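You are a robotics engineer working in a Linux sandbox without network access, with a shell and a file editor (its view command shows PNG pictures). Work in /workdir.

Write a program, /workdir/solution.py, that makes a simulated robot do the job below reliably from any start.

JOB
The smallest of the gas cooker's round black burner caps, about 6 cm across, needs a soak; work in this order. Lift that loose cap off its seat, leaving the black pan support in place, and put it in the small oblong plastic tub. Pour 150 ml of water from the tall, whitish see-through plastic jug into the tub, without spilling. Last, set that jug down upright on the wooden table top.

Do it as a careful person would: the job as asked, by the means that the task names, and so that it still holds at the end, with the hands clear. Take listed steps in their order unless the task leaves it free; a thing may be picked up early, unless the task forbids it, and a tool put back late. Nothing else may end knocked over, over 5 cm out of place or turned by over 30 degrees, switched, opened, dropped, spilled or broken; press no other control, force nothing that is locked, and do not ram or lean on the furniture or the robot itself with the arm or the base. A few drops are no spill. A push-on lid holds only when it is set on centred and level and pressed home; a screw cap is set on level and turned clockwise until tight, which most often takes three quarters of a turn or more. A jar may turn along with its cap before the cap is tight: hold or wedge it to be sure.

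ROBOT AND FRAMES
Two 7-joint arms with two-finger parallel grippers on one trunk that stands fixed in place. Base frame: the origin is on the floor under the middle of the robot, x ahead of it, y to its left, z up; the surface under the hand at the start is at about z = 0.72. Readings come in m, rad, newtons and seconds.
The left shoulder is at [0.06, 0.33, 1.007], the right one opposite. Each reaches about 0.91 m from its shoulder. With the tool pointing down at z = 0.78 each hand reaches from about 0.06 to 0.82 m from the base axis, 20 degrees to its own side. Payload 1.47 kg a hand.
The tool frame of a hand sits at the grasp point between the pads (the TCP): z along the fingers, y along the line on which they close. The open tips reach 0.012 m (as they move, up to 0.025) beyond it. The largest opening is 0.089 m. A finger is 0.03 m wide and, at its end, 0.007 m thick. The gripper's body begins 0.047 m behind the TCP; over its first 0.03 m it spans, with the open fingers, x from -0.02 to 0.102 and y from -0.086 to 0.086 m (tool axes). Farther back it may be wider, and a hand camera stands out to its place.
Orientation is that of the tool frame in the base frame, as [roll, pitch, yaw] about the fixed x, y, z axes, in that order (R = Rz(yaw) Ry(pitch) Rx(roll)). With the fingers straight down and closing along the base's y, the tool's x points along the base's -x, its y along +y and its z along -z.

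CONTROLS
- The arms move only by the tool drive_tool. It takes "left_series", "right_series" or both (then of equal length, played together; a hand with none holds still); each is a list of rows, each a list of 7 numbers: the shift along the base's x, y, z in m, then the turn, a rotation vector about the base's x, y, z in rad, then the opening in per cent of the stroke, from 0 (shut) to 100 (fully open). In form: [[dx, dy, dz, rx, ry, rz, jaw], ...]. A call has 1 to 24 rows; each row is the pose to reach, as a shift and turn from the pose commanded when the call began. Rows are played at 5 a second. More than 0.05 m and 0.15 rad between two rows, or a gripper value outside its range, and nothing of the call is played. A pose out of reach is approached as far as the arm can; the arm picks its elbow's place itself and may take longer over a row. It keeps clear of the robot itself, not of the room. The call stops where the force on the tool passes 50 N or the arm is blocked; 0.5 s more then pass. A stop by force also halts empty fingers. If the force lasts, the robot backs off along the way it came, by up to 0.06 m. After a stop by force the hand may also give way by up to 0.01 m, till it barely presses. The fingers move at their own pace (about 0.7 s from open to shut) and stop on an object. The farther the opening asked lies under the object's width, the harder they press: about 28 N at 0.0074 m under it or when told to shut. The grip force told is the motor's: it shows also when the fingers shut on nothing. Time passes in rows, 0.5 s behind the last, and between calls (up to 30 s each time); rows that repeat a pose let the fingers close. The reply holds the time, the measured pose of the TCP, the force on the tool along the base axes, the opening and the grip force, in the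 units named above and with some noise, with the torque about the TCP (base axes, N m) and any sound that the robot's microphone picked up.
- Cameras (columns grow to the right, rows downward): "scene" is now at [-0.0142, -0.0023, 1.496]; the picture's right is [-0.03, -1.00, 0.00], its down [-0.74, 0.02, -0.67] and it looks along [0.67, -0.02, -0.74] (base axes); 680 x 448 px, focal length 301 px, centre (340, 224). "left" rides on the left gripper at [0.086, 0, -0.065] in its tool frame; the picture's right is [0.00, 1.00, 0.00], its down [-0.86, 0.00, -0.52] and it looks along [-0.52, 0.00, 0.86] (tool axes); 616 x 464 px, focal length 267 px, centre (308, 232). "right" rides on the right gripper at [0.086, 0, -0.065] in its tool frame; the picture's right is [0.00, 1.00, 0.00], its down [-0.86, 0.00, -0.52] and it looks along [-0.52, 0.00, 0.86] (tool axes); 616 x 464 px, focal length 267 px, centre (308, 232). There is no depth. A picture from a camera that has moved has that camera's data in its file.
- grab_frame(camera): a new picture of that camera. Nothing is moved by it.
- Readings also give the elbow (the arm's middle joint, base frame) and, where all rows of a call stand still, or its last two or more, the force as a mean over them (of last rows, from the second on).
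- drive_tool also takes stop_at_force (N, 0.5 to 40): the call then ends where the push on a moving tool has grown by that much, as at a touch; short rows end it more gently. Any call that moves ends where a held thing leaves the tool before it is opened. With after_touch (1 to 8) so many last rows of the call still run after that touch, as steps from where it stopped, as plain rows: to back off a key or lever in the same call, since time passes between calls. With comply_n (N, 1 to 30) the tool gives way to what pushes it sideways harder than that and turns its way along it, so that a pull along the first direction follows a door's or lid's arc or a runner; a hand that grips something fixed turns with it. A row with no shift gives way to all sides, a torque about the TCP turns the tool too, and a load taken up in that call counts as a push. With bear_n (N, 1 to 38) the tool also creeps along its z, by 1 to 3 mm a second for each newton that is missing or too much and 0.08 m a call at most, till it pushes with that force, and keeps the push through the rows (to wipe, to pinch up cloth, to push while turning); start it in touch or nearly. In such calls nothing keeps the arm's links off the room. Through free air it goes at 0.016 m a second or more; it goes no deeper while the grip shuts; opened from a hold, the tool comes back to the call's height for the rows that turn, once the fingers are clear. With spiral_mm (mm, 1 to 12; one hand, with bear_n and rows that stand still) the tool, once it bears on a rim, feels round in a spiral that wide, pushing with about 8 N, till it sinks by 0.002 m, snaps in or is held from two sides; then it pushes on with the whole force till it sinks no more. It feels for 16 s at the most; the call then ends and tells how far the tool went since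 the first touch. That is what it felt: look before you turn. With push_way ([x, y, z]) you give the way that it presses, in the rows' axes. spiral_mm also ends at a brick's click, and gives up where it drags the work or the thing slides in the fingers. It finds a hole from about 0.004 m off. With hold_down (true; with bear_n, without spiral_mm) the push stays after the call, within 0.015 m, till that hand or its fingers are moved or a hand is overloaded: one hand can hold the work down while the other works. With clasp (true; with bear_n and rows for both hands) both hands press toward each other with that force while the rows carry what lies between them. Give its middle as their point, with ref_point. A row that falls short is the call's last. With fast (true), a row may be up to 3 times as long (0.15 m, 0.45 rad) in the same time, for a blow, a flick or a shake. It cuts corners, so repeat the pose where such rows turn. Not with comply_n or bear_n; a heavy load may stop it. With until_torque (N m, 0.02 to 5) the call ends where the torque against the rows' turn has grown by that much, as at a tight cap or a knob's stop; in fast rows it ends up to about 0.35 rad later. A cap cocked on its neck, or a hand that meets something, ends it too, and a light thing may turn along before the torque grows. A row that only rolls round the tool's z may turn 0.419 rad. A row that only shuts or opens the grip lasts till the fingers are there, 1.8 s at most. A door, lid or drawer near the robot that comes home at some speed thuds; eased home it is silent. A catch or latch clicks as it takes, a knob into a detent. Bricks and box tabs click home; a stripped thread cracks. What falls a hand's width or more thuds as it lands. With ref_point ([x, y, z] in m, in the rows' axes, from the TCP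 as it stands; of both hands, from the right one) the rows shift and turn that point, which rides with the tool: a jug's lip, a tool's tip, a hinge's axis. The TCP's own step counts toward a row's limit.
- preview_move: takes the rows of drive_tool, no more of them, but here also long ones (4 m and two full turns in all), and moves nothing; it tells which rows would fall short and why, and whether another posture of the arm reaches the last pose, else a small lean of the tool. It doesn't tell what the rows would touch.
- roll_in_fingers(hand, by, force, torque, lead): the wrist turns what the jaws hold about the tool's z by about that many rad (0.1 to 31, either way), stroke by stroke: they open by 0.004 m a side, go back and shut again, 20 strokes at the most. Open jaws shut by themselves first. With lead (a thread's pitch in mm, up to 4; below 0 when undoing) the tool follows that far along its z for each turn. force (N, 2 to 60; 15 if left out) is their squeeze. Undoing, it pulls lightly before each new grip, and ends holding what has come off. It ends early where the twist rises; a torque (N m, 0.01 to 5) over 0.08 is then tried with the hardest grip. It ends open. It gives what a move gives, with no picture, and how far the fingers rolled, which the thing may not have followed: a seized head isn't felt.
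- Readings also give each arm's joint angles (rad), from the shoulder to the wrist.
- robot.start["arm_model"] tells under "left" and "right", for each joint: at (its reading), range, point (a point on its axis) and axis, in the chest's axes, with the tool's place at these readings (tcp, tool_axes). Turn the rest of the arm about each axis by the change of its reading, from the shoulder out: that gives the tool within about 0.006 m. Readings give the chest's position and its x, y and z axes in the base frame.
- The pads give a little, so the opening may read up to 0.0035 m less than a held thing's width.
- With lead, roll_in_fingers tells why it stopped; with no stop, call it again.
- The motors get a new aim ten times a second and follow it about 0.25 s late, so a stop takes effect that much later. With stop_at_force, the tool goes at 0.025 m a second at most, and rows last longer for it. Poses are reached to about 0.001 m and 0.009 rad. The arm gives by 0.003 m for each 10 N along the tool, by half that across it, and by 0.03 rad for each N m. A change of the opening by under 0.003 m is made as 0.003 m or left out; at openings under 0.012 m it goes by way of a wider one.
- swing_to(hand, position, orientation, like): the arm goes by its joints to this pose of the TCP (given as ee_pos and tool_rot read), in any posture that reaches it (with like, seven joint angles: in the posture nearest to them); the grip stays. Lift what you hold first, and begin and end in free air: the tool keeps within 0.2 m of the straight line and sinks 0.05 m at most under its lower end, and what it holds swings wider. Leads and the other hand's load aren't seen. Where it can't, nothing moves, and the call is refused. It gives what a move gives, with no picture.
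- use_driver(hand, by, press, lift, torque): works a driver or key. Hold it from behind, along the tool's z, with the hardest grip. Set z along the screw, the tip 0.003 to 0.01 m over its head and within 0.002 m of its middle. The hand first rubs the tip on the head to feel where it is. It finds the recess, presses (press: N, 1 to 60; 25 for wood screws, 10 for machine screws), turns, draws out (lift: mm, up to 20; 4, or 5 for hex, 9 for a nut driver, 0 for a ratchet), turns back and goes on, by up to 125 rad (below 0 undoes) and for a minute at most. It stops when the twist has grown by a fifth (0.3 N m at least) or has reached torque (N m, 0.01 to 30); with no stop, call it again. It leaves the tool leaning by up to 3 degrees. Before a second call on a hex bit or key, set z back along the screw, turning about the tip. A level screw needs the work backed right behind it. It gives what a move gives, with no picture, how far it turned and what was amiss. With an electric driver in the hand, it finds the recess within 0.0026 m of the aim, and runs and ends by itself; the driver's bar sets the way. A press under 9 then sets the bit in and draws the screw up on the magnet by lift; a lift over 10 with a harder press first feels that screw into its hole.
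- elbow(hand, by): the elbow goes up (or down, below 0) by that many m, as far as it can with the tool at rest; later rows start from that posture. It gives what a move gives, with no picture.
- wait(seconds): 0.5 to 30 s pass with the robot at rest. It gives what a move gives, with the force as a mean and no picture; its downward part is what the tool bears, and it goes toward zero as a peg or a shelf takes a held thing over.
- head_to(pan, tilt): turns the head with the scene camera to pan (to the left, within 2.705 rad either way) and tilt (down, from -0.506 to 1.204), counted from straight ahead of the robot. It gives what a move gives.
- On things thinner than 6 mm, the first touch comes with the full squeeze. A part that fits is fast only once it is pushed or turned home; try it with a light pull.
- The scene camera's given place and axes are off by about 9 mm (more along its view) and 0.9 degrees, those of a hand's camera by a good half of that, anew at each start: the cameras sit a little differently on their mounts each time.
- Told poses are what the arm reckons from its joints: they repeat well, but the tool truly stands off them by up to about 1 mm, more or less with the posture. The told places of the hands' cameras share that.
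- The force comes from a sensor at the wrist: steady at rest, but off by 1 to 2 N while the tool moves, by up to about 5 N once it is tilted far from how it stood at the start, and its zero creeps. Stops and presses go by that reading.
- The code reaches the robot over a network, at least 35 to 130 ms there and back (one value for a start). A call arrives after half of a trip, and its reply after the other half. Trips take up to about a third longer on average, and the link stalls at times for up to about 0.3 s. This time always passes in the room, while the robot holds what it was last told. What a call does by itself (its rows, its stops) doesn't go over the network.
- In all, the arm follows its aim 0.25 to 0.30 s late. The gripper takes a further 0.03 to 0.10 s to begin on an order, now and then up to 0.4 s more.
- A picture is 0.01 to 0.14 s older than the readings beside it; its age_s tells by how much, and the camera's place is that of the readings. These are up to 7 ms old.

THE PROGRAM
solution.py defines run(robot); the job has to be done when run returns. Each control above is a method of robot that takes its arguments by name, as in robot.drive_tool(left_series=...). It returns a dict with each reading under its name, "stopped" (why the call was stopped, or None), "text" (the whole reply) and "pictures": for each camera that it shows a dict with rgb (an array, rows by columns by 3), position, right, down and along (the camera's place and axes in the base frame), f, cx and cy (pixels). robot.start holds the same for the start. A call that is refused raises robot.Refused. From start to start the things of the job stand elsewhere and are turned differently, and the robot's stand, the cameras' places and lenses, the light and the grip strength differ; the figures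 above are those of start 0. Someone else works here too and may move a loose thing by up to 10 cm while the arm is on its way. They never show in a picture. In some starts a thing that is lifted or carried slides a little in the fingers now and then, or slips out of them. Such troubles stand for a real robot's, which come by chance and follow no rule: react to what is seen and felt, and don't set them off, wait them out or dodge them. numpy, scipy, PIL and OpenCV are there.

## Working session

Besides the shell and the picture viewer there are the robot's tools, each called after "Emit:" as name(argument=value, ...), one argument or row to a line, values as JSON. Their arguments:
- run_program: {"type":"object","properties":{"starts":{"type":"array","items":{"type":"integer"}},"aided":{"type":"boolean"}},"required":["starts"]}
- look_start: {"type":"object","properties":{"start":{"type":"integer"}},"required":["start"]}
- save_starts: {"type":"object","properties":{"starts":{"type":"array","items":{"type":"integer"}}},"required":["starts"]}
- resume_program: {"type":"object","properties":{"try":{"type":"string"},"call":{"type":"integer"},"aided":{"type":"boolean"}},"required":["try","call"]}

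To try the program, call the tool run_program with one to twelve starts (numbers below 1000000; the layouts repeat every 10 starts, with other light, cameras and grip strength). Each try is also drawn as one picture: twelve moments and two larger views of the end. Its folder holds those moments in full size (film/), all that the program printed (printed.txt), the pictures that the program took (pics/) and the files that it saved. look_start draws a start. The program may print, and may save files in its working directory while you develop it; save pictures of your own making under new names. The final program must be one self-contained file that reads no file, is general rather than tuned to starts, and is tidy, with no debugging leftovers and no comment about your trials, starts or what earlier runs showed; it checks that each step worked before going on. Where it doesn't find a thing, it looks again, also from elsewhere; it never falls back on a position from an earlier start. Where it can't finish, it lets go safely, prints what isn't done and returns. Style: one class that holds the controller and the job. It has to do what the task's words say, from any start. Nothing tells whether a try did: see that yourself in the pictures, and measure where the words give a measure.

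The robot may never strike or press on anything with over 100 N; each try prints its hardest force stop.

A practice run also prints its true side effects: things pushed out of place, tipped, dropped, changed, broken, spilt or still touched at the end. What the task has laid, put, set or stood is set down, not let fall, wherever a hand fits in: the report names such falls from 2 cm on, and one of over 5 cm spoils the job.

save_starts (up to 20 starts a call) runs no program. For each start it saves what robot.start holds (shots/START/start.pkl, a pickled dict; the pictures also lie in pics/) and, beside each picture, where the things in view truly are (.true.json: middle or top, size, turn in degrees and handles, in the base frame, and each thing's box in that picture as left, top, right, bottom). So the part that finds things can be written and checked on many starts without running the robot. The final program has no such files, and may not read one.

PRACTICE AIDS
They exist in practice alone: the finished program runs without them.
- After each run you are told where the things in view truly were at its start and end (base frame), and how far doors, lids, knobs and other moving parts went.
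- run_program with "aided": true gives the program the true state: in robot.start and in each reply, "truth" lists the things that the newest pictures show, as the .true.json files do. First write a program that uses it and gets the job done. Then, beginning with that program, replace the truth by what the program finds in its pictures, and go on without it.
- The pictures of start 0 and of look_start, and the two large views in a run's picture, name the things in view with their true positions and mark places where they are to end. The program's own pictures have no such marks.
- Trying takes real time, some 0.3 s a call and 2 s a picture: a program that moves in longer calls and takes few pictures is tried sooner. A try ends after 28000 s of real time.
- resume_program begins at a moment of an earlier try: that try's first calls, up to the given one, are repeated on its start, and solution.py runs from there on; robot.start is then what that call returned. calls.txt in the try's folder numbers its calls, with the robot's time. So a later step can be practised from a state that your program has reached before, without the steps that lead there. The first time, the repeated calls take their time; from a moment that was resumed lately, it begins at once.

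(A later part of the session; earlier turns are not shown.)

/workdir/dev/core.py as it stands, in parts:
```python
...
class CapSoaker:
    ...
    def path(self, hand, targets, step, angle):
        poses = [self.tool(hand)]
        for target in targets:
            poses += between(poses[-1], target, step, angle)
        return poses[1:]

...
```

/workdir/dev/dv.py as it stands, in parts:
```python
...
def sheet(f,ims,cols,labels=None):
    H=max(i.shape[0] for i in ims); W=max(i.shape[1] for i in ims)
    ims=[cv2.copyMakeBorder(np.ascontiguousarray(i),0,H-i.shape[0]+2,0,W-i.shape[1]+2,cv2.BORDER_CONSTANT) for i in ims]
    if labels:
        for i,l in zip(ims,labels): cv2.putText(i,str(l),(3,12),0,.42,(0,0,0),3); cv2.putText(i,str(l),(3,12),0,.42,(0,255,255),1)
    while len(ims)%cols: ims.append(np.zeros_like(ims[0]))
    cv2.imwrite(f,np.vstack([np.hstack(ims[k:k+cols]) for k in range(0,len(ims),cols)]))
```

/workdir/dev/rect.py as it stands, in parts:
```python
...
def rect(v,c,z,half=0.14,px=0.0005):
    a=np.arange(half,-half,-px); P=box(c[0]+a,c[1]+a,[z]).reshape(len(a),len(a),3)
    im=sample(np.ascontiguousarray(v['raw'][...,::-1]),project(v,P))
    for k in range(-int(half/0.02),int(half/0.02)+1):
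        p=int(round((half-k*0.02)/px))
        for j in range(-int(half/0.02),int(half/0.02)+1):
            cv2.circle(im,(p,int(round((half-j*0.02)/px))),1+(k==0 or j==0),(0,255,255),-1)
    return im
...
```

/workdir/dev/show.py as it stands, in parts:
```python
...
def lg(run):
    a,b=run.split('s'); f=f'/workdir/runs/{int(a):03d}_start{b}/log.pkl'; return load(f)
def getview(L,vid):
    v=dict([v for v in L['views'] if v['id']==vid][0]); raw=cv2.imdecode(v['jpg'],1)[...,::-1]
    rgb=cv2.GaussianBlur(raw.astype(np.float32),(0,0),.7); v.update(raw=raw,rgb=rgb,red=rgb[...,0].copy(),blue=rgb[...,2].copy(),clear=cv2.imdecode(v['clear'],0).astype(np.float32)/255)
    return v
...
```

```bash
cd /workdir && sed -n 800,1131p dev/core.py
```

```text
        """Slides a cap that lies among the prongs to the middle of their gap, with the shut fingertips on it."""
        shift = (self.gap()[:3, 3] - self.cap[:3, 3]) * [1, 1, 0]
        top = self.cap[:3, 3] + shift * min(0.012 / np.linalg.norm(shift), 1) + 0.011 * UP
        touch = pose(top, self.tool(hand)[:3, :3]) @ pose([0, 0, -0.012 - finger_advance(0)])
        self.grip(hand, SHUT)
        self.move(hand, raised(touch, 0.022), step=0.015)
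        if self.feel(hand, raised(touch, -0.02), force=2.0):
            self.play(hand, self.path(hand, [pose(shift) @ self.tool(hand)], 0.002, 0.1), bear_n=4.0)
            self.cap = pose(self.gap()[:3, 3])
        self.move(hand, raised(self.tool(hand), 0.035), step=0.015)

    def close_on_cap(self, hand):
        """Lowers the fingers past the cap's rim, as far as what it lies on lets them, and shuts them."""
        grasp = self.grasp_pose(hand)
        advance = finger_advance(2 * CAP_RADIUS) - finger_advance(self.opening(hand))
        grasp = grasp @ pose([0, 0, 0.006 + CAP_RADIUS * abs(grasp[2, 1]) - 0.012 - finger_advance(2 * CAP_RADIUS)])
        seated = not self.on_table(self.cap) and apart(self.cap, self.burner) < 0.008
        self.move(hand, at_height(grasp, max(grasp[2, 3], 0 if self.on_table(self.cap) else SEAT + 0.014) + 0.018),
                  step=0.015)
        if self.feel(hand, grasp if seated else raised(grasp, -0.004)):
            if self.tool(hand)[2, 3] > grasp[2, 3] + 0.008:
                raise RuntimeError("the fingers met something beside the cap")
            self.move(hand, raised(self.tool(hand), advance))
        self.grip(hand, SHUT)
        self.cap_hand = hand
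        if not self.holds_cap():
            self.cap_hand = None
            self.grip(hand, CLOSE_TO_CAP)
            raise RuntimeError("the fingers did not close on the cap")
        self.move(hand, raised(self.tool(hand), 0.012), step=0.004)

    def leave_cooker(self, hand):
        """Carries the cap off the cooker just above the pan support, along a gap between its prongs."""
        here = at_height(self.tool(hand), self.carry_height(False))
        places = [here[:3, 3]] + [moved(self.burner, [-0.07, -0.07, 0])] * (apart(here, self.burner) < 0.095)
        way = [at_height(pose(place, here[:3, :3]), here[2, 3]) for place in places]
        gate = pose([0.40, max(way[-1][1, 3], self.burner[1, 3] - 0.04), here[2, 3]], here[:3, :3])
        self.move(hand, here, step=0.008)
        self.move(hand, *way[1:], gate, step=0.025)

    def carry_height(self, over_table):
        """The height of the tool that carries the cap just clear of the tub, or of the pan support."""
        return 0.03 + (self.tub[2, 3] + TUB_HEIGHT if over_table else PAN_SUPPORT)

    def roomy_yaw(self, hand, place, yaws, penalties=0.0):
        """Of the yaws within the wrist's range, the one that keeps the lowered hand clearest of things."""
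        yaws = np.asarray(yaws, float)
        rooms = [min(0.07, self.room(moved(upright(place[:3, 3], yaw), HAND_OUTLINE))) for yaw in yaws]
        strain = np.abs(wrap(yaws - self.bearing(hand, place) - (0.15 if hand == "right" else -0.15)))
        return float(yaws[np.argmax(np.array(rooms) - penalties - 0.002 * strain - (strain > 2.85))])

    def deliver_cap(self):
        """Lays the held cap in the tub, or on the table for the other hand if the tub is out of reach."""
        hand = self.cap_hand
        for _ in range(4):
            if self.stretch(hand, self.tub) > REACH_DOWN:
                self.put_cap_down()
                return
            askew = np.tile(np.radians(np.arange(-25, 26, 5)), 2)
            yaws = yaw_of(self.tub) + askew + np.repeat([0, np.pi], len(askew) // 2)
            yaw = self.roomy_yaw(hand, self.tub, yaws, 0.03 * np.abs(askew))
            self.bring_cap(self.from_above(hand, self.tub[:3, 3], yaw))
            if self.check_tub_below():
                self.lay_cap(self.from_above(hand, self.tub[:3, 3] + 0.002 * UP, yaw))
                return
        raise RuntimeError("the tub keeps moving")

    def check_tub_below(self):
        """Whether the tub is still under the held cap. Where it is hidden, the hand backs off to look."""
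        for _ in range(2):
            with suppress(RuntimeError):
                return self.find_tub()
            self.move(self.cap_hand, pose([-0.05, 0, 0.08]) @ self.tool(self.cap_hand), step=0.03)
        return self.find_tub()

    def put_cap_down(self):
        """Lays a held cap on a bare part of the table, between the hands."""
        hand = self.cap_hand
        if hand and self.holds_cap():
            spot = self.bare_spot([0.37, 0.15], 0.09)
            floor = self.from_above(hand, spot, self.roomy_yaw(hand, pose(spot), ALL_ROUND))
            self.bring_cap(floor)
            self.lay_cap(floor)

    def bring_cap(self, floor):
        """Carries the cap to above a place, low where the way leads over bare table."""
        hand = self.cap_hand
        start = pose(self.tool(hand)[:3, 3], floor[:3, :3])
        self.follow_jug()
        self.clear_jug_from(hand, [start, floor])
        rooms = [self.room(m[None, :3, 3]) for m in between(start, floor, 0.01, 1.0)]
        height = self.carry_height(rooms[0] > 0.09 and min(rooms) > min(0.08, rooms[-1] - 0.005))
        self.move(hand, at_height(self.tool(hand), height), step=0.02)
        self.roll_toward(hand, floor)
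        self.move(hand, at_height(floor, height), step=0.03)

    def lay_cap(self, floor):
        """Lowers the cap until it is felt to touch, and lets go."""
        hand = self.cap_hand
        resting = floor @ pose([0, 0, -0.012 - finger_advance(2 * CAP_RADIUS)])
        self.move(hand, at_height(resting, self.tool(hand)[2, 3]), raised(resting, TUB_HEIGHT + 0.008), step=0.02)
        touched = self.feel(hand, raised(resting, 0.014), step=0.005, force=3.0)
        if touched or not self.feel(hand, raised(resting, -0.012)) or not self.holds_cap():
            self.move(hand, at_height(floor, self.carry_height(True)), step=0.02)
            raise RuntimeError("the cap did not come to rest where it should")
        self.grip(hand, CLOSE_TO_CAP)
        self.cap, self.cap_hand = pose(floor[:3, 3]), None
        self.move(hand, raised(self.tool(hand), 0.06), step=0.015)

    # ----------------------------------------------------------------------------------- the jug

    def held_jug(self):
        return self.tool("left") @ self.jug_in_hand

    def holding(self, jug):
        """The tool pose that puts the held jug in a pose."""
        return jug @ np.linalg.inv(self.jug_in_hand)

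    def check_jug(self):
        if self.jug_in_hand is not None and not 0.008 < self.opening("left") < 0.026:
            self.jug_in_hand = None
            self.grip("left", ROUND_HANDLE)
            raise RuntimeError("the jug's handle is not between the fingers")

    def refine_jug(self, guess, reach, yaws):
        view = self.look("left")
        body, _ = search([view], JUG_BODY, [guess], [reach, reach, 0], 0.008)
        turned = [upright(body[:3, 3], yaw_of(guess) + yaw) for yaw in yaws]
        near, _ = search([view], JUG, turned, [0.012, 0.012, 0.004], 0.004)
        jug, share = fit([view], JUG, near, np.array([0.005, 0.005, 0.003, 0.002, 0.002, 0.1]), reach=12)
        if share < 0.5:
            raise RuntimeError("the hand camera does not show the jug")
        return upright(jug[:3, 3], yaw_of(jug))

    def take_jug(self):
        """Grips the upright part of the handle from the side, just under its bend, and lifts the jug."""
        self.check_jug()
        if self.jug_in_hand is not None:
            return
        self.park("left")
        self.follow_jug()
        self.move("left", self.jug @ pose([0.02, 0.22, 0.06]) @ HANDLE_GRIP)
        jug = self.refine_jug(self.jug, 0.12, np.radians(np.arange(-90, 91, 7.5)))
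        for gap in (0.13, 0.06):
            for _ in range(3):
                self.jaw["left"] = OPEN if gap > 0.1 else ROUND_HANDLE
                self.move("left", jug @ pose([0, gap, 0]) @ HANDLE_GRIP, step=0.025)
                before, jug = jug, self.refine_jug(jug, 0.016, np.radians([-6, -3, 0, 3, 6]))
                if apart(jug, before) < 0.005:
                    break
        self.jug = jug
        self.move("left", jug @ pose([0, 0.045, 0]) @ HANDLE_GRIP, step=0.01)
        unladen = self.load()
        if self.feel("left", jug @ HANDLE_GRIP, step=0.004, force=3.0):
            raise RuntimeError("the fingers met something beside the handle")
        self.grip("left", SHUT)
        self.jug_in_hand = np.linalg.inv(HANDLE_GRIP)
        self.check_jug()
        self.move("left", raised(self.tool("left"), 0.01), raised(self.tool("left"), 0.04), step=0.008)
        if self.volume is None:
            self.volume = self.expected = self.load() - unladen - EMPTY_JUG
        self.watch_jug()

    def watch_jug(self):
        """Measures how the jug sits in the fingers now, and gives the view that shows it."""
        self.check_jug()
        view = self.look("left")
        spread, pivot = np.array([0.002, 0.003, 0.004, 0.04, 0.025, 0.04]), HANDLE_GRIP[:3, 3]
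        jug, share = fit([view], JUG, self.held_jug(), spread, pivot, reach=16)
        if share < 0.7:
            swings = [pose(pivot) @ pose(axes=turn([roll, 0, yaw])) @ pose(-pivot)
                      for roll in (-0.14, -0.07, 0, 0.07, 0.14) for yaw in (-0.07, 0, 0.07)]
            near, _ = search([view], JUG, [self.held_jug() @ m for m in swings], [0.009] * 3, 0.003)
            jug, share = best_fit([view], JUG, [jug, near], spread, pivot, reach=16)
        if share < 0.45:
            raise RuntimeError("the hand camera does not show how the jug is held")
        self.jug_in_hand = np.linalg.inv(self.tool("left")) @ jug
        return view

    def carry_jug(self, goal):
        """Takes the held jug to a pose, high enough to pass over the cooker and the tub."""
        jug = self.held_jug()
        targets = [goal]
        if apart(jug, goal) > 0.05:
            height = max(jug[2, 3], goal[2, 3], PAN_SUPPORT + 0.035)
            targets = [at_height(jug, height), at_height(goal, height), goal]
        self.move("left", *map(self.holding, targets), step=0.025, angle=0.07)
        self.check_jug()

    def right_jug(self):
        """Tips the held jug back where it is, high enough for its foot to swing over the tub."""
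        jug, here = self.held_jug(), self.tool("left")
        if tilt_of(jug) > 2 * CARRY_TILT:
            high = at_height(here, max(here[2, 3], self.tub[2, 3] + TUB_HEIGHT + 0.23))
            level = self.holding(upright(jug[:3, 3], yaw_of(jug), CARRY_TILT))
            self.move("left", high, pose(high[:3, 3], level[:3, :3]), step=0.02, angle=0.09)

    def headings(self, jug_at):
        """Headings for a held jug, of which jug_at gives the pose, those first that suit the arm best."""
        def strain(heading):
            wrist = jug_at(heading) @ HANDLE_GRIP @ pose([0, 0, -0.25])
            return abs(self.stretch("left", wrist) - 0.38)
        return sorted(np.radians(np.arange(-90, 21, 10)), key=strain)

    def stand_jug(self):
        """Stands the held jug on a bare part of the table, by touch, and takes the hand away."""
        self.check_jug()
        if self.jug_in_hand is None:
            return
        self.right_jug()
        for _ in range(3):
            spot = self.bare_spot([0.44, 0.12], 0.085)
            options = (upright(spot, heading) for heading in self.headings(lambda h: upright(spot, h)))
            goal = next((m for m in options if self.reaches("left", self.holding(raised(m, 0.14)), self.holding(m))),
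                        None)
            if goal is None:
                raise RuntimeError("the arm does not reach a free place on the table")
            self.carry_jug(raised(goal, TUB_HEIGHT + 0.03))
            self.find_tub()
            if apart(self.tub, goal) > 0.175:
                break
        self.watch_jug()
        self.carry_jug(raised(goal, 0.014))
        if not self.feel("left", self.holding(raised(goal, -0.015)), step=0.0015, force=2.0):
            self.carry_jug(raised(goal, 0.08))
            raise RuntimeError("the jug did not come to rest on the table")
        self.jug = upright(self.held_jug()[:3, 3], yaw_of(self.held_jug()))
        self.grip("left", ROUND_HANDLE)
        self.jug_in_hand = None
        free = self.jug @ pose([0, 0, -0.002]) @ HANDLE_GRIP
        self.move("left", free, free @ pose([0, 0, -0.07]), step=0.01)

    # --------------------------------------------------------------------------------- the water

    def pouring(self, heading, tilt):
        """The jug's pose with its lip over the tub, as low as it clears the rim and the table."""
        lip = self.tub[:3, 3] - 0.012 * np.array([np.cos(heading), np.sin(heading), 0])
        jug = upright(lip, heading, tilt) @ pose(-JUG_LIP)
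        x, y, z = moved(np.linalg.inv(self.tub) @ jug, JUG_SKIN).T
        over_tub = (np.abs(x) < 0.075) & (np.abs(y) < 0.103)
        return raised(jug, (np.where(over_tub, TUB_HEIGHT, 0.004) - z).max() + 0.013 + 0.02 * np.cos(tilt) ** 2)

    def tip_to(self, tilt, angle=0.09):
        """Tips the jug over the tub, keeping its heading and its lip's place."""
        now, heading = tilt_of(self.held_jug()), yaw_of(self.held_jug())
        tilts = np.linspace(now, tilt, int(abs(tilt - now) / angle) + 2)[1:]
        self.move("left", *(self.holding(self.pouring(heading, t)) for t in tilts), angle=0.14)
        self.check_jug()

    def face_tub(self):
        """Brings the jug to the tub, nearly upright, from a side where it has room to lie down."""
        headings = self.headings(lambda h: self.pouring(h, 0.7))
        rooms = {h: self.room(moved(self.pouring(h, 1.3), JUG["parts"][0])) for h in headings}
        for heading in sorted(headings, key=lambda h: rooms[h] < min(0.05, max(rooms[h] for h in headings[:4]))):
            way = [self.pouring(heading, tilt) for tilt in (CARRY_TILT, 0.8, 1.45)]
            if self.reaches("left", *map(self.holding, [at_height(way[0], PAN_SUPPORT + 0.04)] + way)):
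                self.carry_jug(way[0])
                return
        raise RuntimeError("the arm cannot tip the jug over the tub")

    def check_aim(self):
        self.watch_jug()
        if not self.find_tub():
            raise RuntimeError("the tub was moved")

    def read_water(self):
        """Measures the water by its line, sought near what weight and flow tell; failing that, by those."""
        self.tip_to(READ_TILT)
        load = self.load()
        guess = self.expected if self.tare is None else (self.expected + load - self.tare) / 2
        doubt = 45 if self.line_seen else 90
        view = self.watch_jug()
        for count in range(2, 7):
            view["rgb"] += (self.look("left")["rgb"] - view["rgb"]) / count
            seen = water_in_view(view, self.held_jug(), guess - doubt, guess + doubt)
            if seen is not None:
                break
        now = guess if seen is None else seen
        self.poured += self.volume - (now if self.line_seen else guess)
        if self.line_seen:
            self.crest_error += brim_tilt(self.expected) - brim_tilt(now)
        self.volume, self.expected, self.tare = now, now, load - now
        self.line_seen |= seen is not None

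    def pour(self):
        """Pours most of the amount, measures what went, and tops up until it is right."""
        self.take_jug()
        self.right_jug()
        self.find_tub()
        self.face_tub()
        self.check_aim()
        for _ in range(6):
            self.read_water()
            missing = WANTED - self.poured
            if missing < 4:
                return
            self.dispense(missing - 20 if missing > 50 else missing)
        raise RuntimeError("the water does not run as it should")

    def dispense(self, amount):
        """Tips the jug until, by the flow law, the amount has run out."""
        goal = self.volume - amount
        self.tip_to(brim_tilt(self.volume) + self.crest_error - np.radians(5))
        self.check_aim()
        aim = brim_tilt(goal - 10) + self.crest_error
        while self.expected > goal + 1 and aim < np.pi / 2:
            clock, tilt = self.state["clock"], tilt_of(self.held_jug())
            excess, missing = self.expected - capacity(tilt - self.crest_error), self.expected - goal
            if excess < missing + 4:
                self.tip_to(aim, angle=0.012)
                aim += 0.003
            else:
                seconds = FLOW_TIME * np.log(excess / (excess - missing)) - 1.0
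                if seconds < 0.5:
                    break
                self.call("wait", seconds=float(seconds))
            times = np.arange(clock, self.state["clock"], 0.05)
            for t in np.interp(times, [clock, self.state["clock"] - 0.5], [tilt, tilt_of(self.held_jug())]):
                self.expected -= max(self.expected - capacity(t - self.crest_error), 0) * 0.05 / FLOW_TIME

    # ----------------------------------------------------------------------------------- the end

    def finish(self):
        self.stand_jug()
        self.clear_view()
        jug, share = fit([self.look("left"), self.look("scene")], JUG, self.jug, np.array([0.005] * 3 + [0.02] * 3))
        if share < 0.4 or jug[2, 2] < 0.99 or abs(jug[2, 3] - self.tub[2, 3]) > 0.015:
            raise RuntimeError("the jug is not seen standing on the table")


def run(robot):
    CapSoaker(robot).run()
```

```bash
cd /workdir && cat dev/tail.py dev/build.sh dev/x_drop.py dev/ed.py; ls dev runs | head -150
```

```text
# ======================================================================== DEV ONLY
import pickle as _pk, time as _time, traceback as _tb, functools as _ft
np.set_printoptions(precision=4, suppress=True, linewidth=200)
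_LOG = dict(calls=[], views=[], events=[])
_ME = []
def _clk():
    return _ME[0].state["clock"] if _ME else 0.0
_TXT = []
def _p(*a):
    line = "[%6.1f] " % _clk() + " ".join(map(str, a)); _TXT.append(line)
    if any(w in line for w in ("STOPPED", "REFUSED", "END")): print(line[:150])
def _d(m):
    return "(%.4f %.4f %.4f y%.1f t%.1f)" % (*m[:3, 3], np.degrees(yaw_of(m)), np.degrees(tilt_of(m)))
_fit0, _search0, _wiv0 = fit, search, water_in_view
_QUIET = [0]; _SH = []
def fit(views, shape, guess, spread, *a, **k):
    r = _fit0(views, shape, guess, spread, *a, **k); _SH.append(r[1])
    if not _QUIET[0]:
        _p("   fit", shape.get("name", "fingers"), [v.get("id") for v in views], _d(r[0]), "share %.2f" % r[1])
        _LOG["events"].append(("fit", shape.get("name", "fingers"), [v.get("id") for v in views], r, guess))
    return r
def search(views, shape, guesses, reach, step):
    r = _search0(views, shape, guesses, reach, step)
    if not _QUIET[0]:
        _p("   search", shape.get("name", "fingers"), _d(r[0]), "score %.2f" % r[1])
    return r
def water_in_view(view, jug, least, most):
    r = _wiv0(view, jug, least, most)
    _p("   WATER view", view.get("id"), "seen", r, "window %.0f..%.0f" % (least, most), "free", _wiv0(view, jug, 30, 1200))
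    _LOG["events"].append(("water", view.get("id"), jug, r, least, most))
    return r

class _Proxy:
    def __init__(s, robot):
        if "_SNAP" in globals():
            if "left_ee_pos" not in robot.start: robot.start = robot.wait(seconds=0.5)
            robot.start["pictures"] = {h: robot.grab_frame(camera=h)["pictures"][h] for h in HANDS}
        s._r, s.start, s.Refused, s.n, s.truth = robot, robot.start, robot.Refused, 0, {}
        s.see(robot.start)
    def see(s, r):
        t = r.get("truth")
        if t:
            for th in (t["things"] if isinstance(t, dict) else t):
                s.truth[th["name"]] = th
    def __getattr__(s, name):
        f = getattr(s._r, name)
        def g(**k):
            t0 = _time.time()
            s.n += 1
            try:
                r = f(**k)
            except s.Refused as e:
                _p("REFUSED", s.n, name, e); raise
            s.see(r)
            _LOG["calls"].append((s.n, name, k, {a: b for a, b in r.items() if a not in ("pictures", "truth")}, _time.time() - t0))
            if name == "preview_move":
                _p("PREVIEW", s.n, r["text"])
            elif r.get("stopped"):
                _p("touch" if "as was asked" in r["stopped"] else "STOPPED", s.n, name, r["stopped"][:34 if "as was asked" in r["stopped"] else 300], r.get("left_contact_force"), r.get("right_contact_force"))
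            if name == "drive_tool" and ("sound" in r["text"].lower() or "thud" in r["text"].lower()):
                _p("SOUND", s.n, [l for l in r["text"].splitlines() if "sound" in l.lower() or "thud" in l.lower()])
            return r
        return g

class Dev(CapSoaker):
    def __init__(s, robot):
        s.jug_in_hand = s.tub = s.cap_hand = None; super().__init__(_Proxy(robot)); _ME.append(s)
    def calibrate(s, hand):
        _QUIET[0] += 1
        try:
            super().calibrate(hand)
        finally:
            _QUIET[0] -= 1
        m = np.linalg.inv(s.told_mount[hand]) @ s.mount[hand]
        _p("   mount", hand, (m[:3, 3] * 1000).round(1), (turn_of(m[:3, :3]) * 1000).round(1), "share %.2f" % max(_SH[-7:]))
    def view(s, camera, picture):
        v = super().view(camera, picture); v["id"] = "%d_%s" % (s.robot.n, camera)
        _LOG["views"].append(dict(id=v["id"], camera=camera, pose=v["pose"], f=v["f"], centre=v["centre"], clock=_clk(),
            jpg=cv2.imencode(".png", np.ascontiguousarray(np.asarray(picture["rgb"], np.uint8)[..., ::-1]))[1],
            state={a: b for a, b in s.state.items() if a not in ("pictures", "truth")}, truth=dict(s.robot.truth),
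            jug_in_hand=s.jug_in_hand, tub=s.tub, ref=v))
        return v
    def sight(s, shape, *a):
        _QUIET[0] += 1
        try:
            r = super().sight(shape, *a)
        finally:
            _QUIET[0] -= 1
        _p("   sight", shape["name"], r[0]["id"], _d(r[1]))
        return r
    def feel(s, hand, target, **k):
        if hand == "left" and s.jug_in_hand is not None: s.laden = np.mean([s.load() for _ in range(2)])
        return super().feel(hand, target, **k)
    def grip(s, hand, jaw):
        held = hand == "left" and s.jug_in_hand is not None and jaw == ROUND_HANDLE and hasattr(s, "laden")
        super().grip(hand, jaw)
        if held: _p("END set-down weight %.1f volume %.1f" % (s.laden - np.mean([s.load() for _ in range(2)]), s.volume))
    def tr(s):
        return " ".join("%s %s y%s t%s" % (n.split()[-1], np.round(t["centre"], 4), t.get("yaw"), t.get("tilt")) for n, t in s.robot.truth.items()
                        if n in ("small burner cap", "clear plastic tub", "plastic jug"))
    def joints(s):
        return "L%s R%s" % (np.round(s.state["left_joint angles"], 2), np.round(s.state["right_joint angles"], 2))

def _wrap(name):
    f = getattr(Dev, name)
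    def g(s, *a, **k):
        _p(">", name, "call", s.robot.n, *[_d(x) if getattr(x, "shape", 0) == (4, 4) else x for x in a if not isinstance(x, (list, dict))])
        _LOG.setdefault("snaps", []).append((s.robot.n, name, _pk.dumps({a_: b_ for a_, b_ in s.__dict__.items() if a_ not in ("robot", "state", "troubles", "brightest", "room_map") and not callable(b_)})))
        try:
            r = f(s, *a, **k)
        except Exception as e:
            _p("!", name, repr(e), s.joints()); raise
        extra = ""
        if name == "read_water": extra = "volume %.1f tare %.1f poured %.1f crest %.2f" % (s.volume, s.tare, s.poured, np.degrees(s.crest_error))
        if name in ("refine_cap", "slide_cap", "close_on_cap"): extra = _d(s.cap) + " " + s.tr()[:48] + " tool %s" % s.tool("right")[:3, 3]
        if name == "dispense": extra = "expected %.1f" % s.expected
        if name == "take_jug": extra = "END volume %s opening %.4f" % (s.volume, s.opening("left"))
        if name == "watch_jug": extra = "in hand " + _d(HANDLE_GRIP @ s.jug_in_hand); r0 = None
        if name in ("find_tub", "survey"): extra = _d(s.tub) + " " + s.tr()
        if name in ("park", "roll_toward", "carry_jug", "tip_to", "take_cap", "lay_cap", "stand_jug", "bring_cap"): extra = s.joints()
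        _p("<", name, r if isinstance(r, (bool, float, np.bool_)) else "", extra)
        return r
    setattr(Dev, name, g)
for _n in ("survey park roll_toward approach_cap refine_cap slide_cap close_on_cap leave_cooker find_tub cap_in_tub clear_jug_from take_cap deliver_cap bring_cap lay_cap take_jug watch_jug "
           "carry_jug stand_jug tip_to face_tub read_water dispense finish put_cap_down feel cap_into_tub pour").split():
    if hasattr(Dev, _n): _wrap(_n)

def _save():
    for v in _LOG["views"]:
        r = v.pop("ref", None)
        if r is not None:
            v["clear"] = cv2.imencode(".png", (r["clear"] * 255).astype(np.uint8))[1]
    _LOG["room"] = _ME[0].room_map; _LOG["mount"] = _ME[0].mount
    open("dev.txt", "w").write("\n".join(_TXT) + "\n")
    _pk.dump(_LOG, open("log.pkl", "wb"))

def run(robot):
    t0 = _time.time()
    me = Dev(robot)
    if "_SNAP" in globals():
        import base64, zlib
        me.__dict__.update(_pk.loads(zlib.decompress(base64.b64decode(_SNAP))))
    try:
        _main(me)
    except Exception:
        print(_tb.format_exc())
    finally:
        _p("END real %.0f s cpu %.0f" % (_time.time() - t0, _time.process_time()))
        _save()

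def _main(me):
    me.run()
#!/bin/bash
# build.sh [main-snippet]
cd /workdir; cat dev/core.py dev/tail.py $@ > solution.py; python3 -c "import ast;ast.parse(open('solution.py').read())" && echo built

def _main(me):
    """Practice of the recovery: the jaws are opened on the way out, then the program picks the cap up again."""
    rng = np.random.default_rng(int(abs(me.state["left_ee_pos"][0] * 1e4 + me.state["right_ee_pos"][1] * 3e4)))
    me.attempt("survey", me.survey)
    def regain():
        if me.cap_hand and not me.holds_cap():
            me.cap, me.cap_hand = pose(me.tool(me.cap_hand)[:3, 3]), None
        if me.cap_hand is None:
            me.clear_view(); me.find_tub()
            if me.cap_in_tub(): return
            me.take_cap(me.sight_cap())
    leave0 = me.leave_cooker
    me.leave_cooker = lambda hand: me.move(hand, at_height(me.tool(hand), me.carry_height(False)), step=0.008)
    for cycle in range(4):
        ok = me.attempt("regain", regain, tries=3)
        _p("END cycle", cycle, ok, me.cap_hand)
        if not ok or me.cap_hand != "right" or cycle == 3: break
        h = "right"
        me.move(h, at_height(me.tool(h), me.carry_height(False)), step=0.01)
        start = at_height(me.from_above(h, me.burner[:3, 3], -np.pi / 4), me.carry_height(False))
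        mid = pose(moved(me.burner, [-0.07, -0.07, 0]) * [1, 1, 0] + [0, 0, start[2, 3]], start[:3, :3])
        gate = pose([0.40, me.burner[1, 3] - 0.04, start[2, 3]], start[:3, :3])
        try:
            me.move(h, pose(me.tool(h)[:3, 3], start[:3, :3]), mid, start, step=0.025)
        except RuntimeError:
            continue
        poses = me.path(h, [mid, gate], 0.025, 0.13)
        rows = me.rows(h, me.tool(h), poses)
        k = int(rng.integers(0, 6))
        for r in rows[k:]: r[6] = 100.0
        me.call("drive_tool", right_series=rows[:k + 5]); me.jaw[h] = OPEN
        me.look("scene"); me.look(h)
        t = me.robot.truth["small burner cap"]
        _p("END dropped row", k, (np.array(t["centre"]) - me.burner[:3, 3]).round(3), "tilt", t.get("tilt"))
class Ed:
    def __init__(s,f='/workdir/dev/core.py'): s.f=f; s.s=open(f).read()
    def rep(s,a,b,n=1):
        assert s.s.count(a)==n,(s.s.count(a),a)
        s.s=s.s.replace(a,b)
    def span(s,a,b,new):
        i=s.s.index(a); j=s.s.index(b,i+1); s.s=s.s[:i]+new+s.s[j:]
    def save(s): open(s.f,'w').write(s.s)
dev:
all0
build.sh
bun.py
c.png
c2.png
cal0.json
cal_002_start0.json
calls.py
core.py
core_v0.py
core_v009.py
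crop.py
dv.py
e1.py
e2.py
e3.py
ed.py
enh.py
feas.py
feas2.py
inhand.py
jugfit.py
kin.py
lib.py
m.png
m0.png
m1.png
m2.png
m_cap.py
m_read.py
models.py
mont.py
p.png
plot1.py
plt.py
rect.py
rel.py
s.py
sfm.py
show.py
snap.py
summ.py
t_cal.py
t_cal2.py
t_cap.py
t_fing.py
t_fing2.py
t_fing3.py
t_flow.py
t_flow2.py
t_jug.py
t_lev.py
t_lev2.py
t_off.py
t_off2.py
t_tub.py
t_wl.py
t_x.py
tail.py
vis.py
wat.py
x_drop.py

runs:
002_start0
003_start0
004_start0
005_start0
005_start1
005_start3
006_start0
006_start5
007_start0
007_start1
007_start2
007_start6
008_start1
009_start2
009_start3
009_start4
009_start5
009_start6
009_start7
009_start8
009_start9
010_start0
010_start1
010_start2
010_start3
010_start4
010_start5
010_start6
010_start7
010_start8
010_start9
011_start10
011_start11
011_start15
011_start16
011_start18
```

```bash
cd /workdir && sed -n '/- the cap$/,/- the jug$/p' dev/core_v009.py; ls runs/010_start2 runs/010_start2/film; cat runs/010_start2/printed.txt | head -30
```

```text
    # ----------------------------------------------------------------------------------- the cap

    def cap_into_tub(self):
        for _ in range(3):
            if self.cap_hand and not self.holds_cap():
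                self.cap, self.cap_hand = pose(self.tool(self.cap_hand)[:3, 3]), None
            if self.cap_hand is None:
                self.clear_view()
                self.find_tub("right")
                if self.cap_in_tub():
                    return
                self.take_cap(self.sight_cap())
            self.deliver_cap()
        raise RuntimeError("the cap is not in the tub")

    def clear_view(self):
        self.park("right")
        if self.jug_in_hand is None:
            self.park("left")

    def holds_cap(self):
        return abs(self.opening(self.cap_hand) - 2 * CAP_RADIUS) < 0.008

    def cap_in_tub(self):
        """Whether the scene camera shows the cap on the tub's floor."""
        view = self.look("scene")
        cap, score = search([view], CAP, [raised(self.tub, 0.003)], [0.06, 0.06, 0], 0.006)
        x, y, _ = moved(np.linalg.inv(self.tub), cap[:3, 3])
        return score > 0.6 and abs(x) < 0.03 and abs(y) < 0.055

    def clear_jug_from(self, poses):
        """Lifts the jug aside, if the right hand would pass too near it on its way through the poses."""
        if self.jug_in_hand is None:
            self.jug = self.sight_jug()
            way = [m for a, b in zip(poses, poses[1:]) for m in between(a, b, 0.02, 0.3)]
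            hand = np.vstack([moved(m, HAND_OUTLINE) for m in way])[:, :2]
            body, handle = moved(self.jug, [[0, 0, 0], [-0.1, 0, 0]])[:, :2]
            if min(np.linalg.norm(hand - body, axis=1).min() - 0.062,
                   np.linalg.norm(hand - handle, axis=1).min() - 0.03) < 0.025:
                self.take_jug()
        if self.jug_in_hand is not None and apart(self.held_jug(), ASIDE) > 0.02:
            self.carry_jug(ASIDE)

    def take_cap(self, cap):
        on_table = cap[2, 3] < HOB - 0.02
        hand = "right"
        if self.stretch("right", cap) > REACH_DOWN + 0.08 or (
                self.stretch("right", self.tub) > REACH_DOWN and self.stretch("left", cap) < REACH_DOWN - 0.03):
            hand = "left"
            self.stand_jug()
        yaw = self.roomy_yaw(hand, cap, ALL_ROUND) if on_table else -np.pi / 4
        hover = raised(self.from_above(hand, cap[:3, 3], yaw), 0.075 if on_table else 0.065)
        first_look = pose([-0.015, -0.04 if hand == "right" else 0.02, 0.04]) @ hover
        gate = pose([min(cap[0, 3], 0.40), first_look[1, 3], SEAT + 0.13], hover[:3, :3])
        if hand == "right":
            self.clear_jug_from([gate, first_look, hover])
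        else:
            self.move(hand, self.from_above(hand, PARK[hand][:3, 3], -np.pi / 2))
        self.roll_toward(hand, hover)
        self.move(hand, gate, first_look)

        views = [self.look(hand)]
        cap = self.refine_cap(views, cap, 0.11)
        if not on_table:
            yaw += prong_yaw(views[0], cap)
        for _ in range(3):
            self.jaw[hand] = ROUND_CAP
            self.move(hand, raised(self.from_above(hand, cap[:3, 3], yaw), 0.06))
            before, cap = cap, self.refine_cap([self.look(hand)], cap, 0.04)
            if apart(cap, before) < 0.006:
                break

        grasp = self.from_above(hand, cap[:3, 3], yaw)
        tips = 0.012 + finger_advance(2 * CAP_RADIUS)
        grasp = grasp @ pose([0, 0, 0.004 + CAP_RADIUS * abs(grasp[2, 1]) - tips])
        self.move(hand, raised(grasp, 0.018), step=0.015)
        if self.feel(hand, raised(grasp, -0.005 * on_table)):
            if self.tool(hand)[2, 3] > grasp[2, 3] + 0.005:
                raise RuntimeError("the fingers met something beside the cap")
            self.move(hand, raised(self.tool(hand), 0.0065))
        self.grip(hand, SHUT)
        self.cap_hand = hand
        if not self.holds_cap():
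            self.cap_hand = None
            self.grip(hand, ROUND_CAP)
            raise RuntimeError("the fingers did not close on the cap")
        self.move(hand, raised(self.tool(hand), 0.012), step=0.004)
        self.move(hand, at_height(self.tool(hand), self.carry_height(on_table)), step=0.015)
        if not on_table:
            self.move(hand, *(at_height(m, self.carry_height(False)) for m in (first_look, gate)), step=0.03)

    def carry_height(self, over_table):
        """The height of the tool that carries the cap just clear of the tub, or of the pan support."""
        return self.tub[2, 3] + TUB_HEIGHT + 0.042 if over_table else PAN_SUPPORT + 0.048

    def refine_cap(self, views, guess, reach):
        heights = [raised(guess, z) for z in (-0.024, -0.012, 0, 0.012)]
        near, _ = search(views, CAP, heights, [reach, reach, 0], 0.005)
        cap, share = best_fit(views, CAP, [guess, near], np.array([0.01] * 5 + [1e-4]), reach=10)
        if share < 0.55:
            raise RuntimeError("the hand camera does not show the cap")
        return pose(cap[:3, 3])

    def roomy_yaw(self, hand, place, yaws, penalties=0.0):
        """Of the yaws within the wrist's range, the one that keeps the lowered hand clearest of things."""
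        yaws = np.asarray(yaws, float)
        rooms = [min(0.07, self.room(moved(upright(place[:3, 3], yaw), HAND_OUTLINE))) for yaw in yaws]
        strain = np.abs(wrap(yaws - self.bearing(hand, place) - (0.15 if hand == "right" else -0.15)))
        return float(yaws[np.argmax(np.array(rooms) - penalties - 0.002 * strain - (strain > 2.85))])

    def deliver_cap(self):
        """Lays the held cap in the tub, or on the table for the other hand if the tub is out of reach."""
        hand = self.cap_hand
        self.find_tub(hand)
        for _ in range(4):
            relay = self.stretch(hand, self.tub) > REACH_DOWN
            if relay:
                floor = self.spot_for_cap(hand)
            else:
                askew = np.tile(np.radians(np.arange(-25, 26, 5)), 2)
                yaws = yaw_of(self.tub) + askew + np.repeat([0, np.pi], len(askew) // 2)
                yaw = self.roomy_yaw(hand, self.tub, yaws, 0.03 * np.abs(askew))
                floor = self.from_above(hand, self.tub[:3, 3] + 0.003 * UP, yaw)
            self.bring_cap(hand, floor)
            if self.find_tub(hand):
                self.lay_cap(hand, floor)
                return
        raise RuntimeError("the tub keeps moving")

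    def spot_for_cap(self, hand):
        spot = self.bare_spot([0.36, 0.04], 0.09)
        return self.from_above(hand, spot, self.roomy_yaw(hand, pose(spot), ALL_ROUND))

    def bring_cap(self, hand, floor):
        """Carries the cap to just over the height of the tub's rim above a place."""
        here = self.tool(hand)
        height = max(here[2, 3], self.carry_height(False))
        if hand == "right":
            self.clear_jug_from([pose(here[:3, 3], floor[:3, :3]), floor])
        if np.linalg.norm(turn_of(here[:3, :3].T @ floor[:3, :3])) > 0.5 or apart(here, floor) > 0.02:
            self.move(hand, at_height(here, height))
            self.roll_toward(hand, floor)
            self.move(hand, at_height(floor, height), step=0.03)

    def lay_cap(self, hand, floor):
        """Lowers the cap until it is felt to touch, and lets go."""
        resting = floor @ pose([0, 0, -0.012 - finger_advance(2 * CAP_RADIUS)])
        self.move(hand, raised(resting, TUB_HEIGHT + 0.015), step=0.02)
        touched = self.feel(hand, raised(resting, 0.014), step=0.005, force=3.0)
        if touched or not self.feel(hand, raised(resting, -0.012)) or not self.holds_cap():
            self.move(hand, at_height(floor, self.carry_height(False)), step=0.02)
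            raise RuntimeError("the cap did not come to rest where it should")
        self.grip(hand, OFF_CAP)
        self.cap, self.cap_hand = pose(floor[:3, 3]), None
        self.move(hand, raised(self.tool(hand), 0.06), step=0.015)

    # ----------------------------------------------------------------------------------- the jug
runs/010_start2:
calls.txt
dev.txt
film
film.png
log.pkl
pics
printed.txt
solution.py

runs/010_start2/film:
00_0s.png
01_21s.png
02_33s.png
03_46s.png
04_57s.png
05_58s.png
06_78s.png
07_81s.png
08_93s.png
09_104s.png
10_116s.png
11_127s.png
[  37.1] STOPPED 29 drive_tool stopped in row 5 (right hand): the held thing left the tool; the commanded pose is now the measured one [2.5, -0.8, 0.8] [-0.4, 0.1, 0.1]
[  38.9] ! take_cap RuntimeError('the right arm was stopped: stopped in row 5 (right hand): the held thing left the tool; the commanded pose is now the measured one') L[ 0.95 -1.14 -1.66  2.05  0.34  1.58 -1.7 ] R[ 0.09  0.6   0.4
[  38.9] ! cap_into_tub RuntimeError('the right arm was stopped: stopped in row 5 (right hand): the held thing left the tool; the commanded pose is now the measured one') L[ 0.95 -1.14 -1.66  2.05  0.34  1.58 -1.7 ] R[ 0.09  0.6  
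Trouble in putting the cap in the tub: the right arm was stopped: stopped in row 5 (right hand): the held thing left the tool; the commanded pose is now the measured one
[  51.2] ! take_cap RuntimeError('the hand camera does not show the cap') L[ 0.95 -1.14 -1.66  2.05  0.34  1.58 -1.7 ] R[ 0.06  0.56  0.4   1.43 -0.22  1.2   1.28]
[  51.2] ! cap_into_tub RuntimeError('the hand camera does not show the cap') L[ 0.95 -1.14 -1.66  2.05  0.34  1.58 -1.7 ] R[ 0.06  0.56  0.4   1.43 -0.22  1.2   1.28]
Trouble in putting the cap in the tub: the hand camera does not show the cap
[  62.7] ! take_cap RuntimeError('the hand camera does not show the cap') L[ 0.95 -1.14 -1.66  2.05  0.34  1.58 -1.7 ] R[ 0.06  0.56  0.4   1.43 -0.23  1.19  1.28]
[  62.7] ! cap_into_tub RuntimeError('the hand camera does not show the cap') L[ 0.95 -1.14 -1.66  2.05  0.34  1.58 -1.7 ] R[ 0.06  0.56  0.4   1.43 -0.23  1.19  1.28]
Trouble in putting the cap in the tub: the hand camera does not show the cap
[  74.3] ! take_cap RuntimeError('the hand camera does not show the cap') L[ 0.95 -1.14 -1.66  2.05  0.34  1.58 -1.7 ] R[ 0.06  0.57  0.4   1.41 -0.23  1.21  1.28]
[  74.3] ! cap_into_tub RuntimeError('the hand camera does not show the cap') L[ 0.95 -1.14 -1.66  2.05  0.34  1.58 -1.7 ] R[ 0.06  0.57  0.4   1.41 -0.23  1.21  1.28]
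Trouble in putting the cap in the tub: the hand camera does not show the cap
[  85.8] ! take_cap RuntimeError('the hand camera does not show the cap') L[ 0.95 -1.14 -1.66  2.05  0.34  1.58 -1.7 ] R[ 0.06  0.56  0.41  1.42 -0.22  1.21  1.28]
[  85.8] ! cap_into_tub RuntimeError('the hand camera does not show the cap') L[ 0.95 -1.14 -1.66  2.05  0.34  1.58 -1.7 ] R[ 0.06  0.56  0.41  1.42 -0.22  1.21  1.28]
Trouble in putting the cap in the tub: the hand camera does not show the cap
[  97.5] ! take_cap RuntimeError('the hand camera does not show the cap') L[ 0.95 -1.14 -1.66  2.05  0.34  1.58 -1.7 ] R[ 0.06  0.56  0.41  1.42 -0.23  1.2   1.29]
[  97.5] ! cap_into_tub RuntimeError('the hand camera does not show the cap') L[ 0.95 -1.14 -1.66  2.05  0.34  1.58 -1.7 ] R[ 0.06  0.56  0.41  1.42 -0.23  1.2   1.29]
Trouble in putting the cap in the tub: the hand camera does not show the cap
[ 109.2] ! take_cap RuntimeError('the hand camera does not show the cap') L[ 0.95 -1.14 -1.66  2.05  0.34  1.58 -1.7 ] R[ 0.06  0.56  0.41  1.42 -0.23  1.2   1.28]
[ 109.2] ! cap_into_tub RuntimeError('the hand camera does not show the cap') L[ 0.95 -1.14 -1.66  2.05  0.34  1.58 -1.7 ] R[ 0.06  0.56  0.41  1.42 -0.23  1.2   1.28]
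Trouble in putting the cap in the tub: the hand camera does not show the cap
[ 120.8] ! take_cap RuntimeError('the hand camera does not show the cap') L[ 0.95 -1.14 -1.66  2.05  0.34  1.58 -1.7 ] R[ 0.06  0.56  0.41  1.43 -0.22  1.2   1.28]
[ 120.8] ! cap_into_tub RuntimeError('the hand camera does not show the cap') L[ 0.95 -1.14 -1.66  2.05  0.34  1.58 -1.7 ] R[ 0.06  0.56  0.41  1.43 -0.22  1.2   1.28]
Trouble in putting the cap in the tub: the hand camera does not show the cap
Not done: putting the cap in the tub; pouring 150 ml into the tub; standing the jug on the table.
[ 127.2] END real 195 s cpu 4
```

View /workdir/start0/pics/000_scene.png

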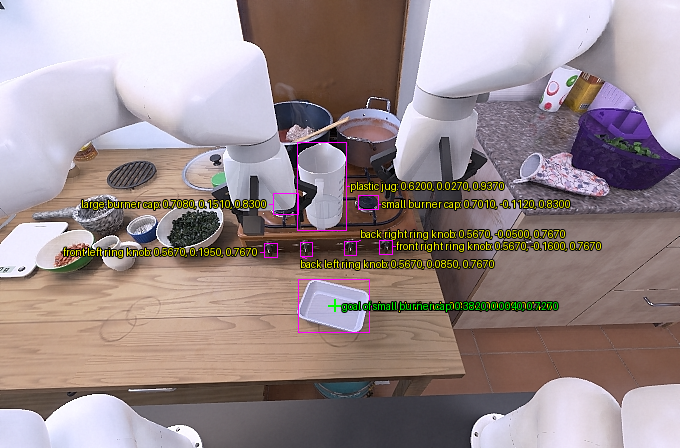

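```bash
cd /workdir && cat dev/rect.py dev/show.py dev/lib.py | head -120; ls runs/011_start10 runs/011_start10/pics | head -50
```

```text
import sys; sys.path.insert(0,'/workdir/dev')
from show import *
def rect(v,c,z,half=0.14,px=0.0005):
    a=np.arange(half,-half,-px); P=box(c[0]+a,c[1]+a,[z]).reshape(len(a),len(a),3)
    im=sample(np.ascontiguousarray(v['raw'][...,::-1]),project(v,P))
    for k in range(-int(half/0.02),int(half/0.02)+1):
        p=int(round((half-k*0.02)/px))
        for j in range(-int(half/0.02),int(half/0.02)+1):
            cv2.circle(im,(p,int(round((half-j*0.02)/px))),1+(k==0 or j==0),(0,255,255),-1)
    return im
if __name__=='__main__':
    ims=[];labs=[]
    for run,vid,c in (('10s2','40_right',(0.701,-0.012)),('10s2','21_right',(0.701,-0.012))):
        v=getview(lg(run),vid)
        for z in (0.808,0.828): ims.append(rect(v,c,z)); labs.append(f'{vid} z{z}')
    sheet('dev/m.png',ims,2,labs)
# show.py out cols scale run:viewid[:crop] ... ; draws the fitted outlines on logged views
from dv import *; import core; from core import *
_C={}
def load(run):
    if run not in _C: _C[run]=pickle.load(open(glob.glob(f'/workdir/runs/{run}*/log.pkl')[0] if '/' not in run else run,'rb'))
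    return _C[run]
def lg(run):
    a,b=run.split('s'); f=f'/workdir/runs/{int(a):03d}_start{b}/log.pkl'; return load(f)
def getview(L,vid):
    v=dict([v for v in L['views'] if v['id']==vid][0]); raw=cv2.imdecode(v['jpg'],1)[...,::-1]
    rgb=cv2.GaussianBlur(raw.astype(np.float32),(0,0),.7); v.update(raw=raw,rgb=rgb,red=rgb[...,0].copy(),blue=rgb[...,2].copy(),clear=cv2.imdecode(v['clear'],0).astype(np.float32)/255)
    return v
def toolof(st,h): return pose(st[h+'_ee_pos'],Rotation.from_euler('xyz',st[h+'_tool_rot']).as_matrix())
SH=dict(cap=CAP,tub=TUB,jug=JUG)
def overlay(L,vid,sc=1,crop=False):
    v=getview(L,vid); im=cv2.resize(np.ascontiguousarray(v['raw'][...,::-1]),None,fx=sc,fy=sc,interpolation=cv2.INTER_CUBIC if sc>1 else cv2.INTER_AREA)
    m=cv2.resize(v['clear'],im.shape[1::-1],interpolation=cv2.INTER_NEAREST).astype(np.uint8)
    cv2.drawContours(im,cv2.findContours(m,cv2.RETR_LIST,cv2.CHAIN_APPROX_NONE)[0],-1,(255,0,255),1)
    for e in L['events']:
        if e[0]=='fit' and vid in e[2]:
            sh=SH.get(e[1]); vv=v
            if sh is None:
                h=v['camera']; sh=dict(parts=finger_boxes(min(v['state'][h+'_opening'],STROKE),FINGER)); vv=dict(v,pose=np.linalg.inv(toolof(v['state'],h))@v['pose'])
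            p,n=outline(vv,sh,e[3][0],5/sc)
            for q in (project(vv,moved(e[3][0],p))+.5)*sc-.5:
                if abs(q).max()<5000: cv2.circle(im,tuple(int(x*8) for x in q),7,(0,255,0),-1,cv2.LINE_AA,3)
        if e[0]=='water' and vid==e[1] and e[3] is not None:
            jug=e[2]; lv=np.arange(.004,.17,.0001); l=np.interp(e[3],[water(tilt_of(jug),0,x) for x in lv],lv)
            a=np.linspace(0,2*np.pi,60); up=jug[2,:3]; z=l-(jug_radius(l)-.0043)*(up[0]*np.cos(a)+up[1]*np.sin(a))/up[2]; r=jug_radius(z)-.0043
            for q in (project(v,moved(jug,np.c_[r*np.cos(a),r*np.sin(a),z]))+.5)*sc-.5: cv2.circle(im,tuple(int(x*8) for x in q),7,(0,0,255),-1,cv2.LINE_AA,3)
    return im
if __name__=='__main__':
    out,cols,sc=sys.argv[1],int(sys.argv[2]),float(sys.argv[3]); ims=[];labs=[]
    for a in sys.argv[4:]:
        run,ids=a.split(':'); L=lg(run); al=[v['id'] for v in L['views']]
        for k in ids.split(','):
            if '-' in k: lo,hi=map(int,k.split('-')); sel=[i for i in al if lo<=int(i.split('_')[0])<=hi]
            elif k in('left','right','scene'): sel=[i for i in al if i.endswith(k)]
            elif k=='water': sel=[e[1] for e in L['events'] if e[0]=='water']
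            else: sel=[i for i in al if i.split('_')[0]==k]
            for i in sel: ims.append(overlay(L,i,sc)); labs.append(run+' '+i)
    sheet(out,ims,cols,labs)
import numpy as np, cv2, pickle, json, time
from scipy.spatial.transform import Rotation as Rot

def unit(v):
    v=np.asarray(v,float); return v/np.linalg.norm(v)
def frame(z,x):
    z=unit(z); x=np.asarray(x,float); x=unit(x-z*(x@z)); return Rot.from_matrix(np.c_[x,np.cross(z,x),z])
CAM=np.array([0.086,0,-0.065]); 
def view_pose(cam_at, target, up):
    """tool pose such that the camera sits at cam_at and looks at target; up ~ tool x"""
    a=unit(np.subtract(target,cam_at)); u=np.asarray(up,float); u=unit(u-a*(u@a))
    z=0.8564*a+0.5164*u; x=-0.5164*a+0.8564*u
    R=frame(z,x); return np.asarray(cam_at)-R.apply(CAM),R

class Dev:
    def __init__(s,robot):
        s.r=robot; s.st=robot.start; s.jaw={h:min(100,100*s.st[h+'_opening']/0.0889) for h in('left','right')}; s.truth={}; s.log=[]
        s.up(robot.start)
    def up(s,rep):
        s.st=rep
        t=rep.get('truth')
        if t:
            for x in (t['things'] if isinstance(t,dict) else t): s.truth[x['name']]=x
        s.log.append({k:v for k,v in rep.items() if k!='pictures'})
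        return rep
    def pose(s,h): return np.array(s.st[h+'_ee_pos']),Rot.from_euler('xyz',s.st[h+'_tool_rot'])
    def move(s,h,p=None,R=None,jaw=None,step=0.04,turn=0.12,**kw):
        p0,R0=s.pose(h); p=p0 if p is None else np.asarray(p,float); R=R0 if R is None else R
        if jaw is not None: s.jaw[h]=jaw
        d=p-p0; w=(R*R0.inv()).as_rotvec()
        n=max(1,int(np.ceil(max(np.linalg.norm(d)/step,np.linalg.norm(w)/turn))))
        done=0
        while done<n:
            k=min(24,n-done)
            rows=[[*map(float,d*i/n),*map(float,w*i/n),s.jaw[h]] for i in range(1,k+1)]
            rep=s.up(s.r.drive_tool(**{h+'_series':rows},**kw)); done+=k
            if rep['stopped']: print('STOP',rep['stopped']); break
        return rep
    def swing(s,h,p,R,like=None):
        kw={} if like is None else dict(like=[float(x) for x in like])
        return s.up(s.r.swing_to(hand=h,position=[float(x) for x in p],orientation=[float(x) for x in R.as_euler('xyz')],**kw))
    def grip(s,h,jaw):
        s.jaw[h]=jaw
        return s.up(s.r.drive_tool(**{h+'_series':[[0,0,0,0,0,0,jaw]]}))
    def pic(s,c):
        rep=s.r.grab_frame(camera=c)
        t=rep.get('truth')
        if t:
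            for x in (t['things'] if isinstance(t,dict) else t): s.truth[x['name']]=x
        return rep['pictures'][c]
    def wait(s,t): return s.up(s.r.wait(seconds=t))
    def show(s,h,tag=''):
        st=s.st
        print(tag,'t',st['clock'],'p',st[h+'_ee_pos'],'r',st[h+'_tool_rot'],'F',st[h+'_contact_force'],'T',st[h+'_torque'],'o',st[h+'_opening'],st[h+'_finger_force'],'q',st[h+'_joint angles'],'stopped',st['stopped'])
runs/011_start10:
calls.txt
dev.txt
film
film.png
log.pkl
pics
printed.txt
solution.py

runs/011_start10/pics:
000_left.json
000_left.png
000_right.json
000_right.png
000_scene.json
000_scene.png
006_left.json
006_left.png
012_right.json
012_right.png
013_scene.json
013_scene.png
014_left.json
014_left.png
015_right.json
015_right.png
016_scene.json
016_scene.png
017_scene.json
017_scene.png
018_right.json
018_right.png
019_scene.json
019_scene.png
020_scene.json
020_scene.png
021_scene.json
021_scene.png
025_right.json
025_right.png
027_right.json
027_right.png
```

```bash
cd /workdir && cat > dev/t_r.py <<'E'
import sys; sys.path.insert(0,'/workdir/dev')
from rect import *
L=lg('11s10'); print([v['id'] for v in L['views']])
ims=[];labs=[]
for vid in ('25_right','27_right'):
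    v=getview(L,vid); print(v['pose'][:3,3])
    for z in (0.826,0.845): ims.append(rect(v,(0.701,-0.112),z,half=0.15,px=0.0005)); labs.append(f'{vid} z{z}')
sheet('dev/m.png',ims,2,labs)
E
python3 dev/t_r.py
```

```text
['0_left', '0_right', '5_left', '9_right', '10_scene', '11_left', '12_right', '13_scene', '14_scene', '15_right', '16_scene', '17_scene', '18_scene', '21_right', '23_right']Traceback (most recent call last):
  File "/workdir/dev/t_r.py", line 6, in <module>
    v=getview(L,vid); print(v['pose'][:3,3])
  File "/workdir/dev/show.py", line 10, in getview
    v=dict([v for v in L['views'] if v['id']==vid][0]); raw=cv2.imdecode(v['jpg'],1)[...,::-1]
           ~~~~~~~~~~~~~~~~~~~~~~~~~~~~~~~~~~~~~~~^^^
IndexError: list index out of range
```

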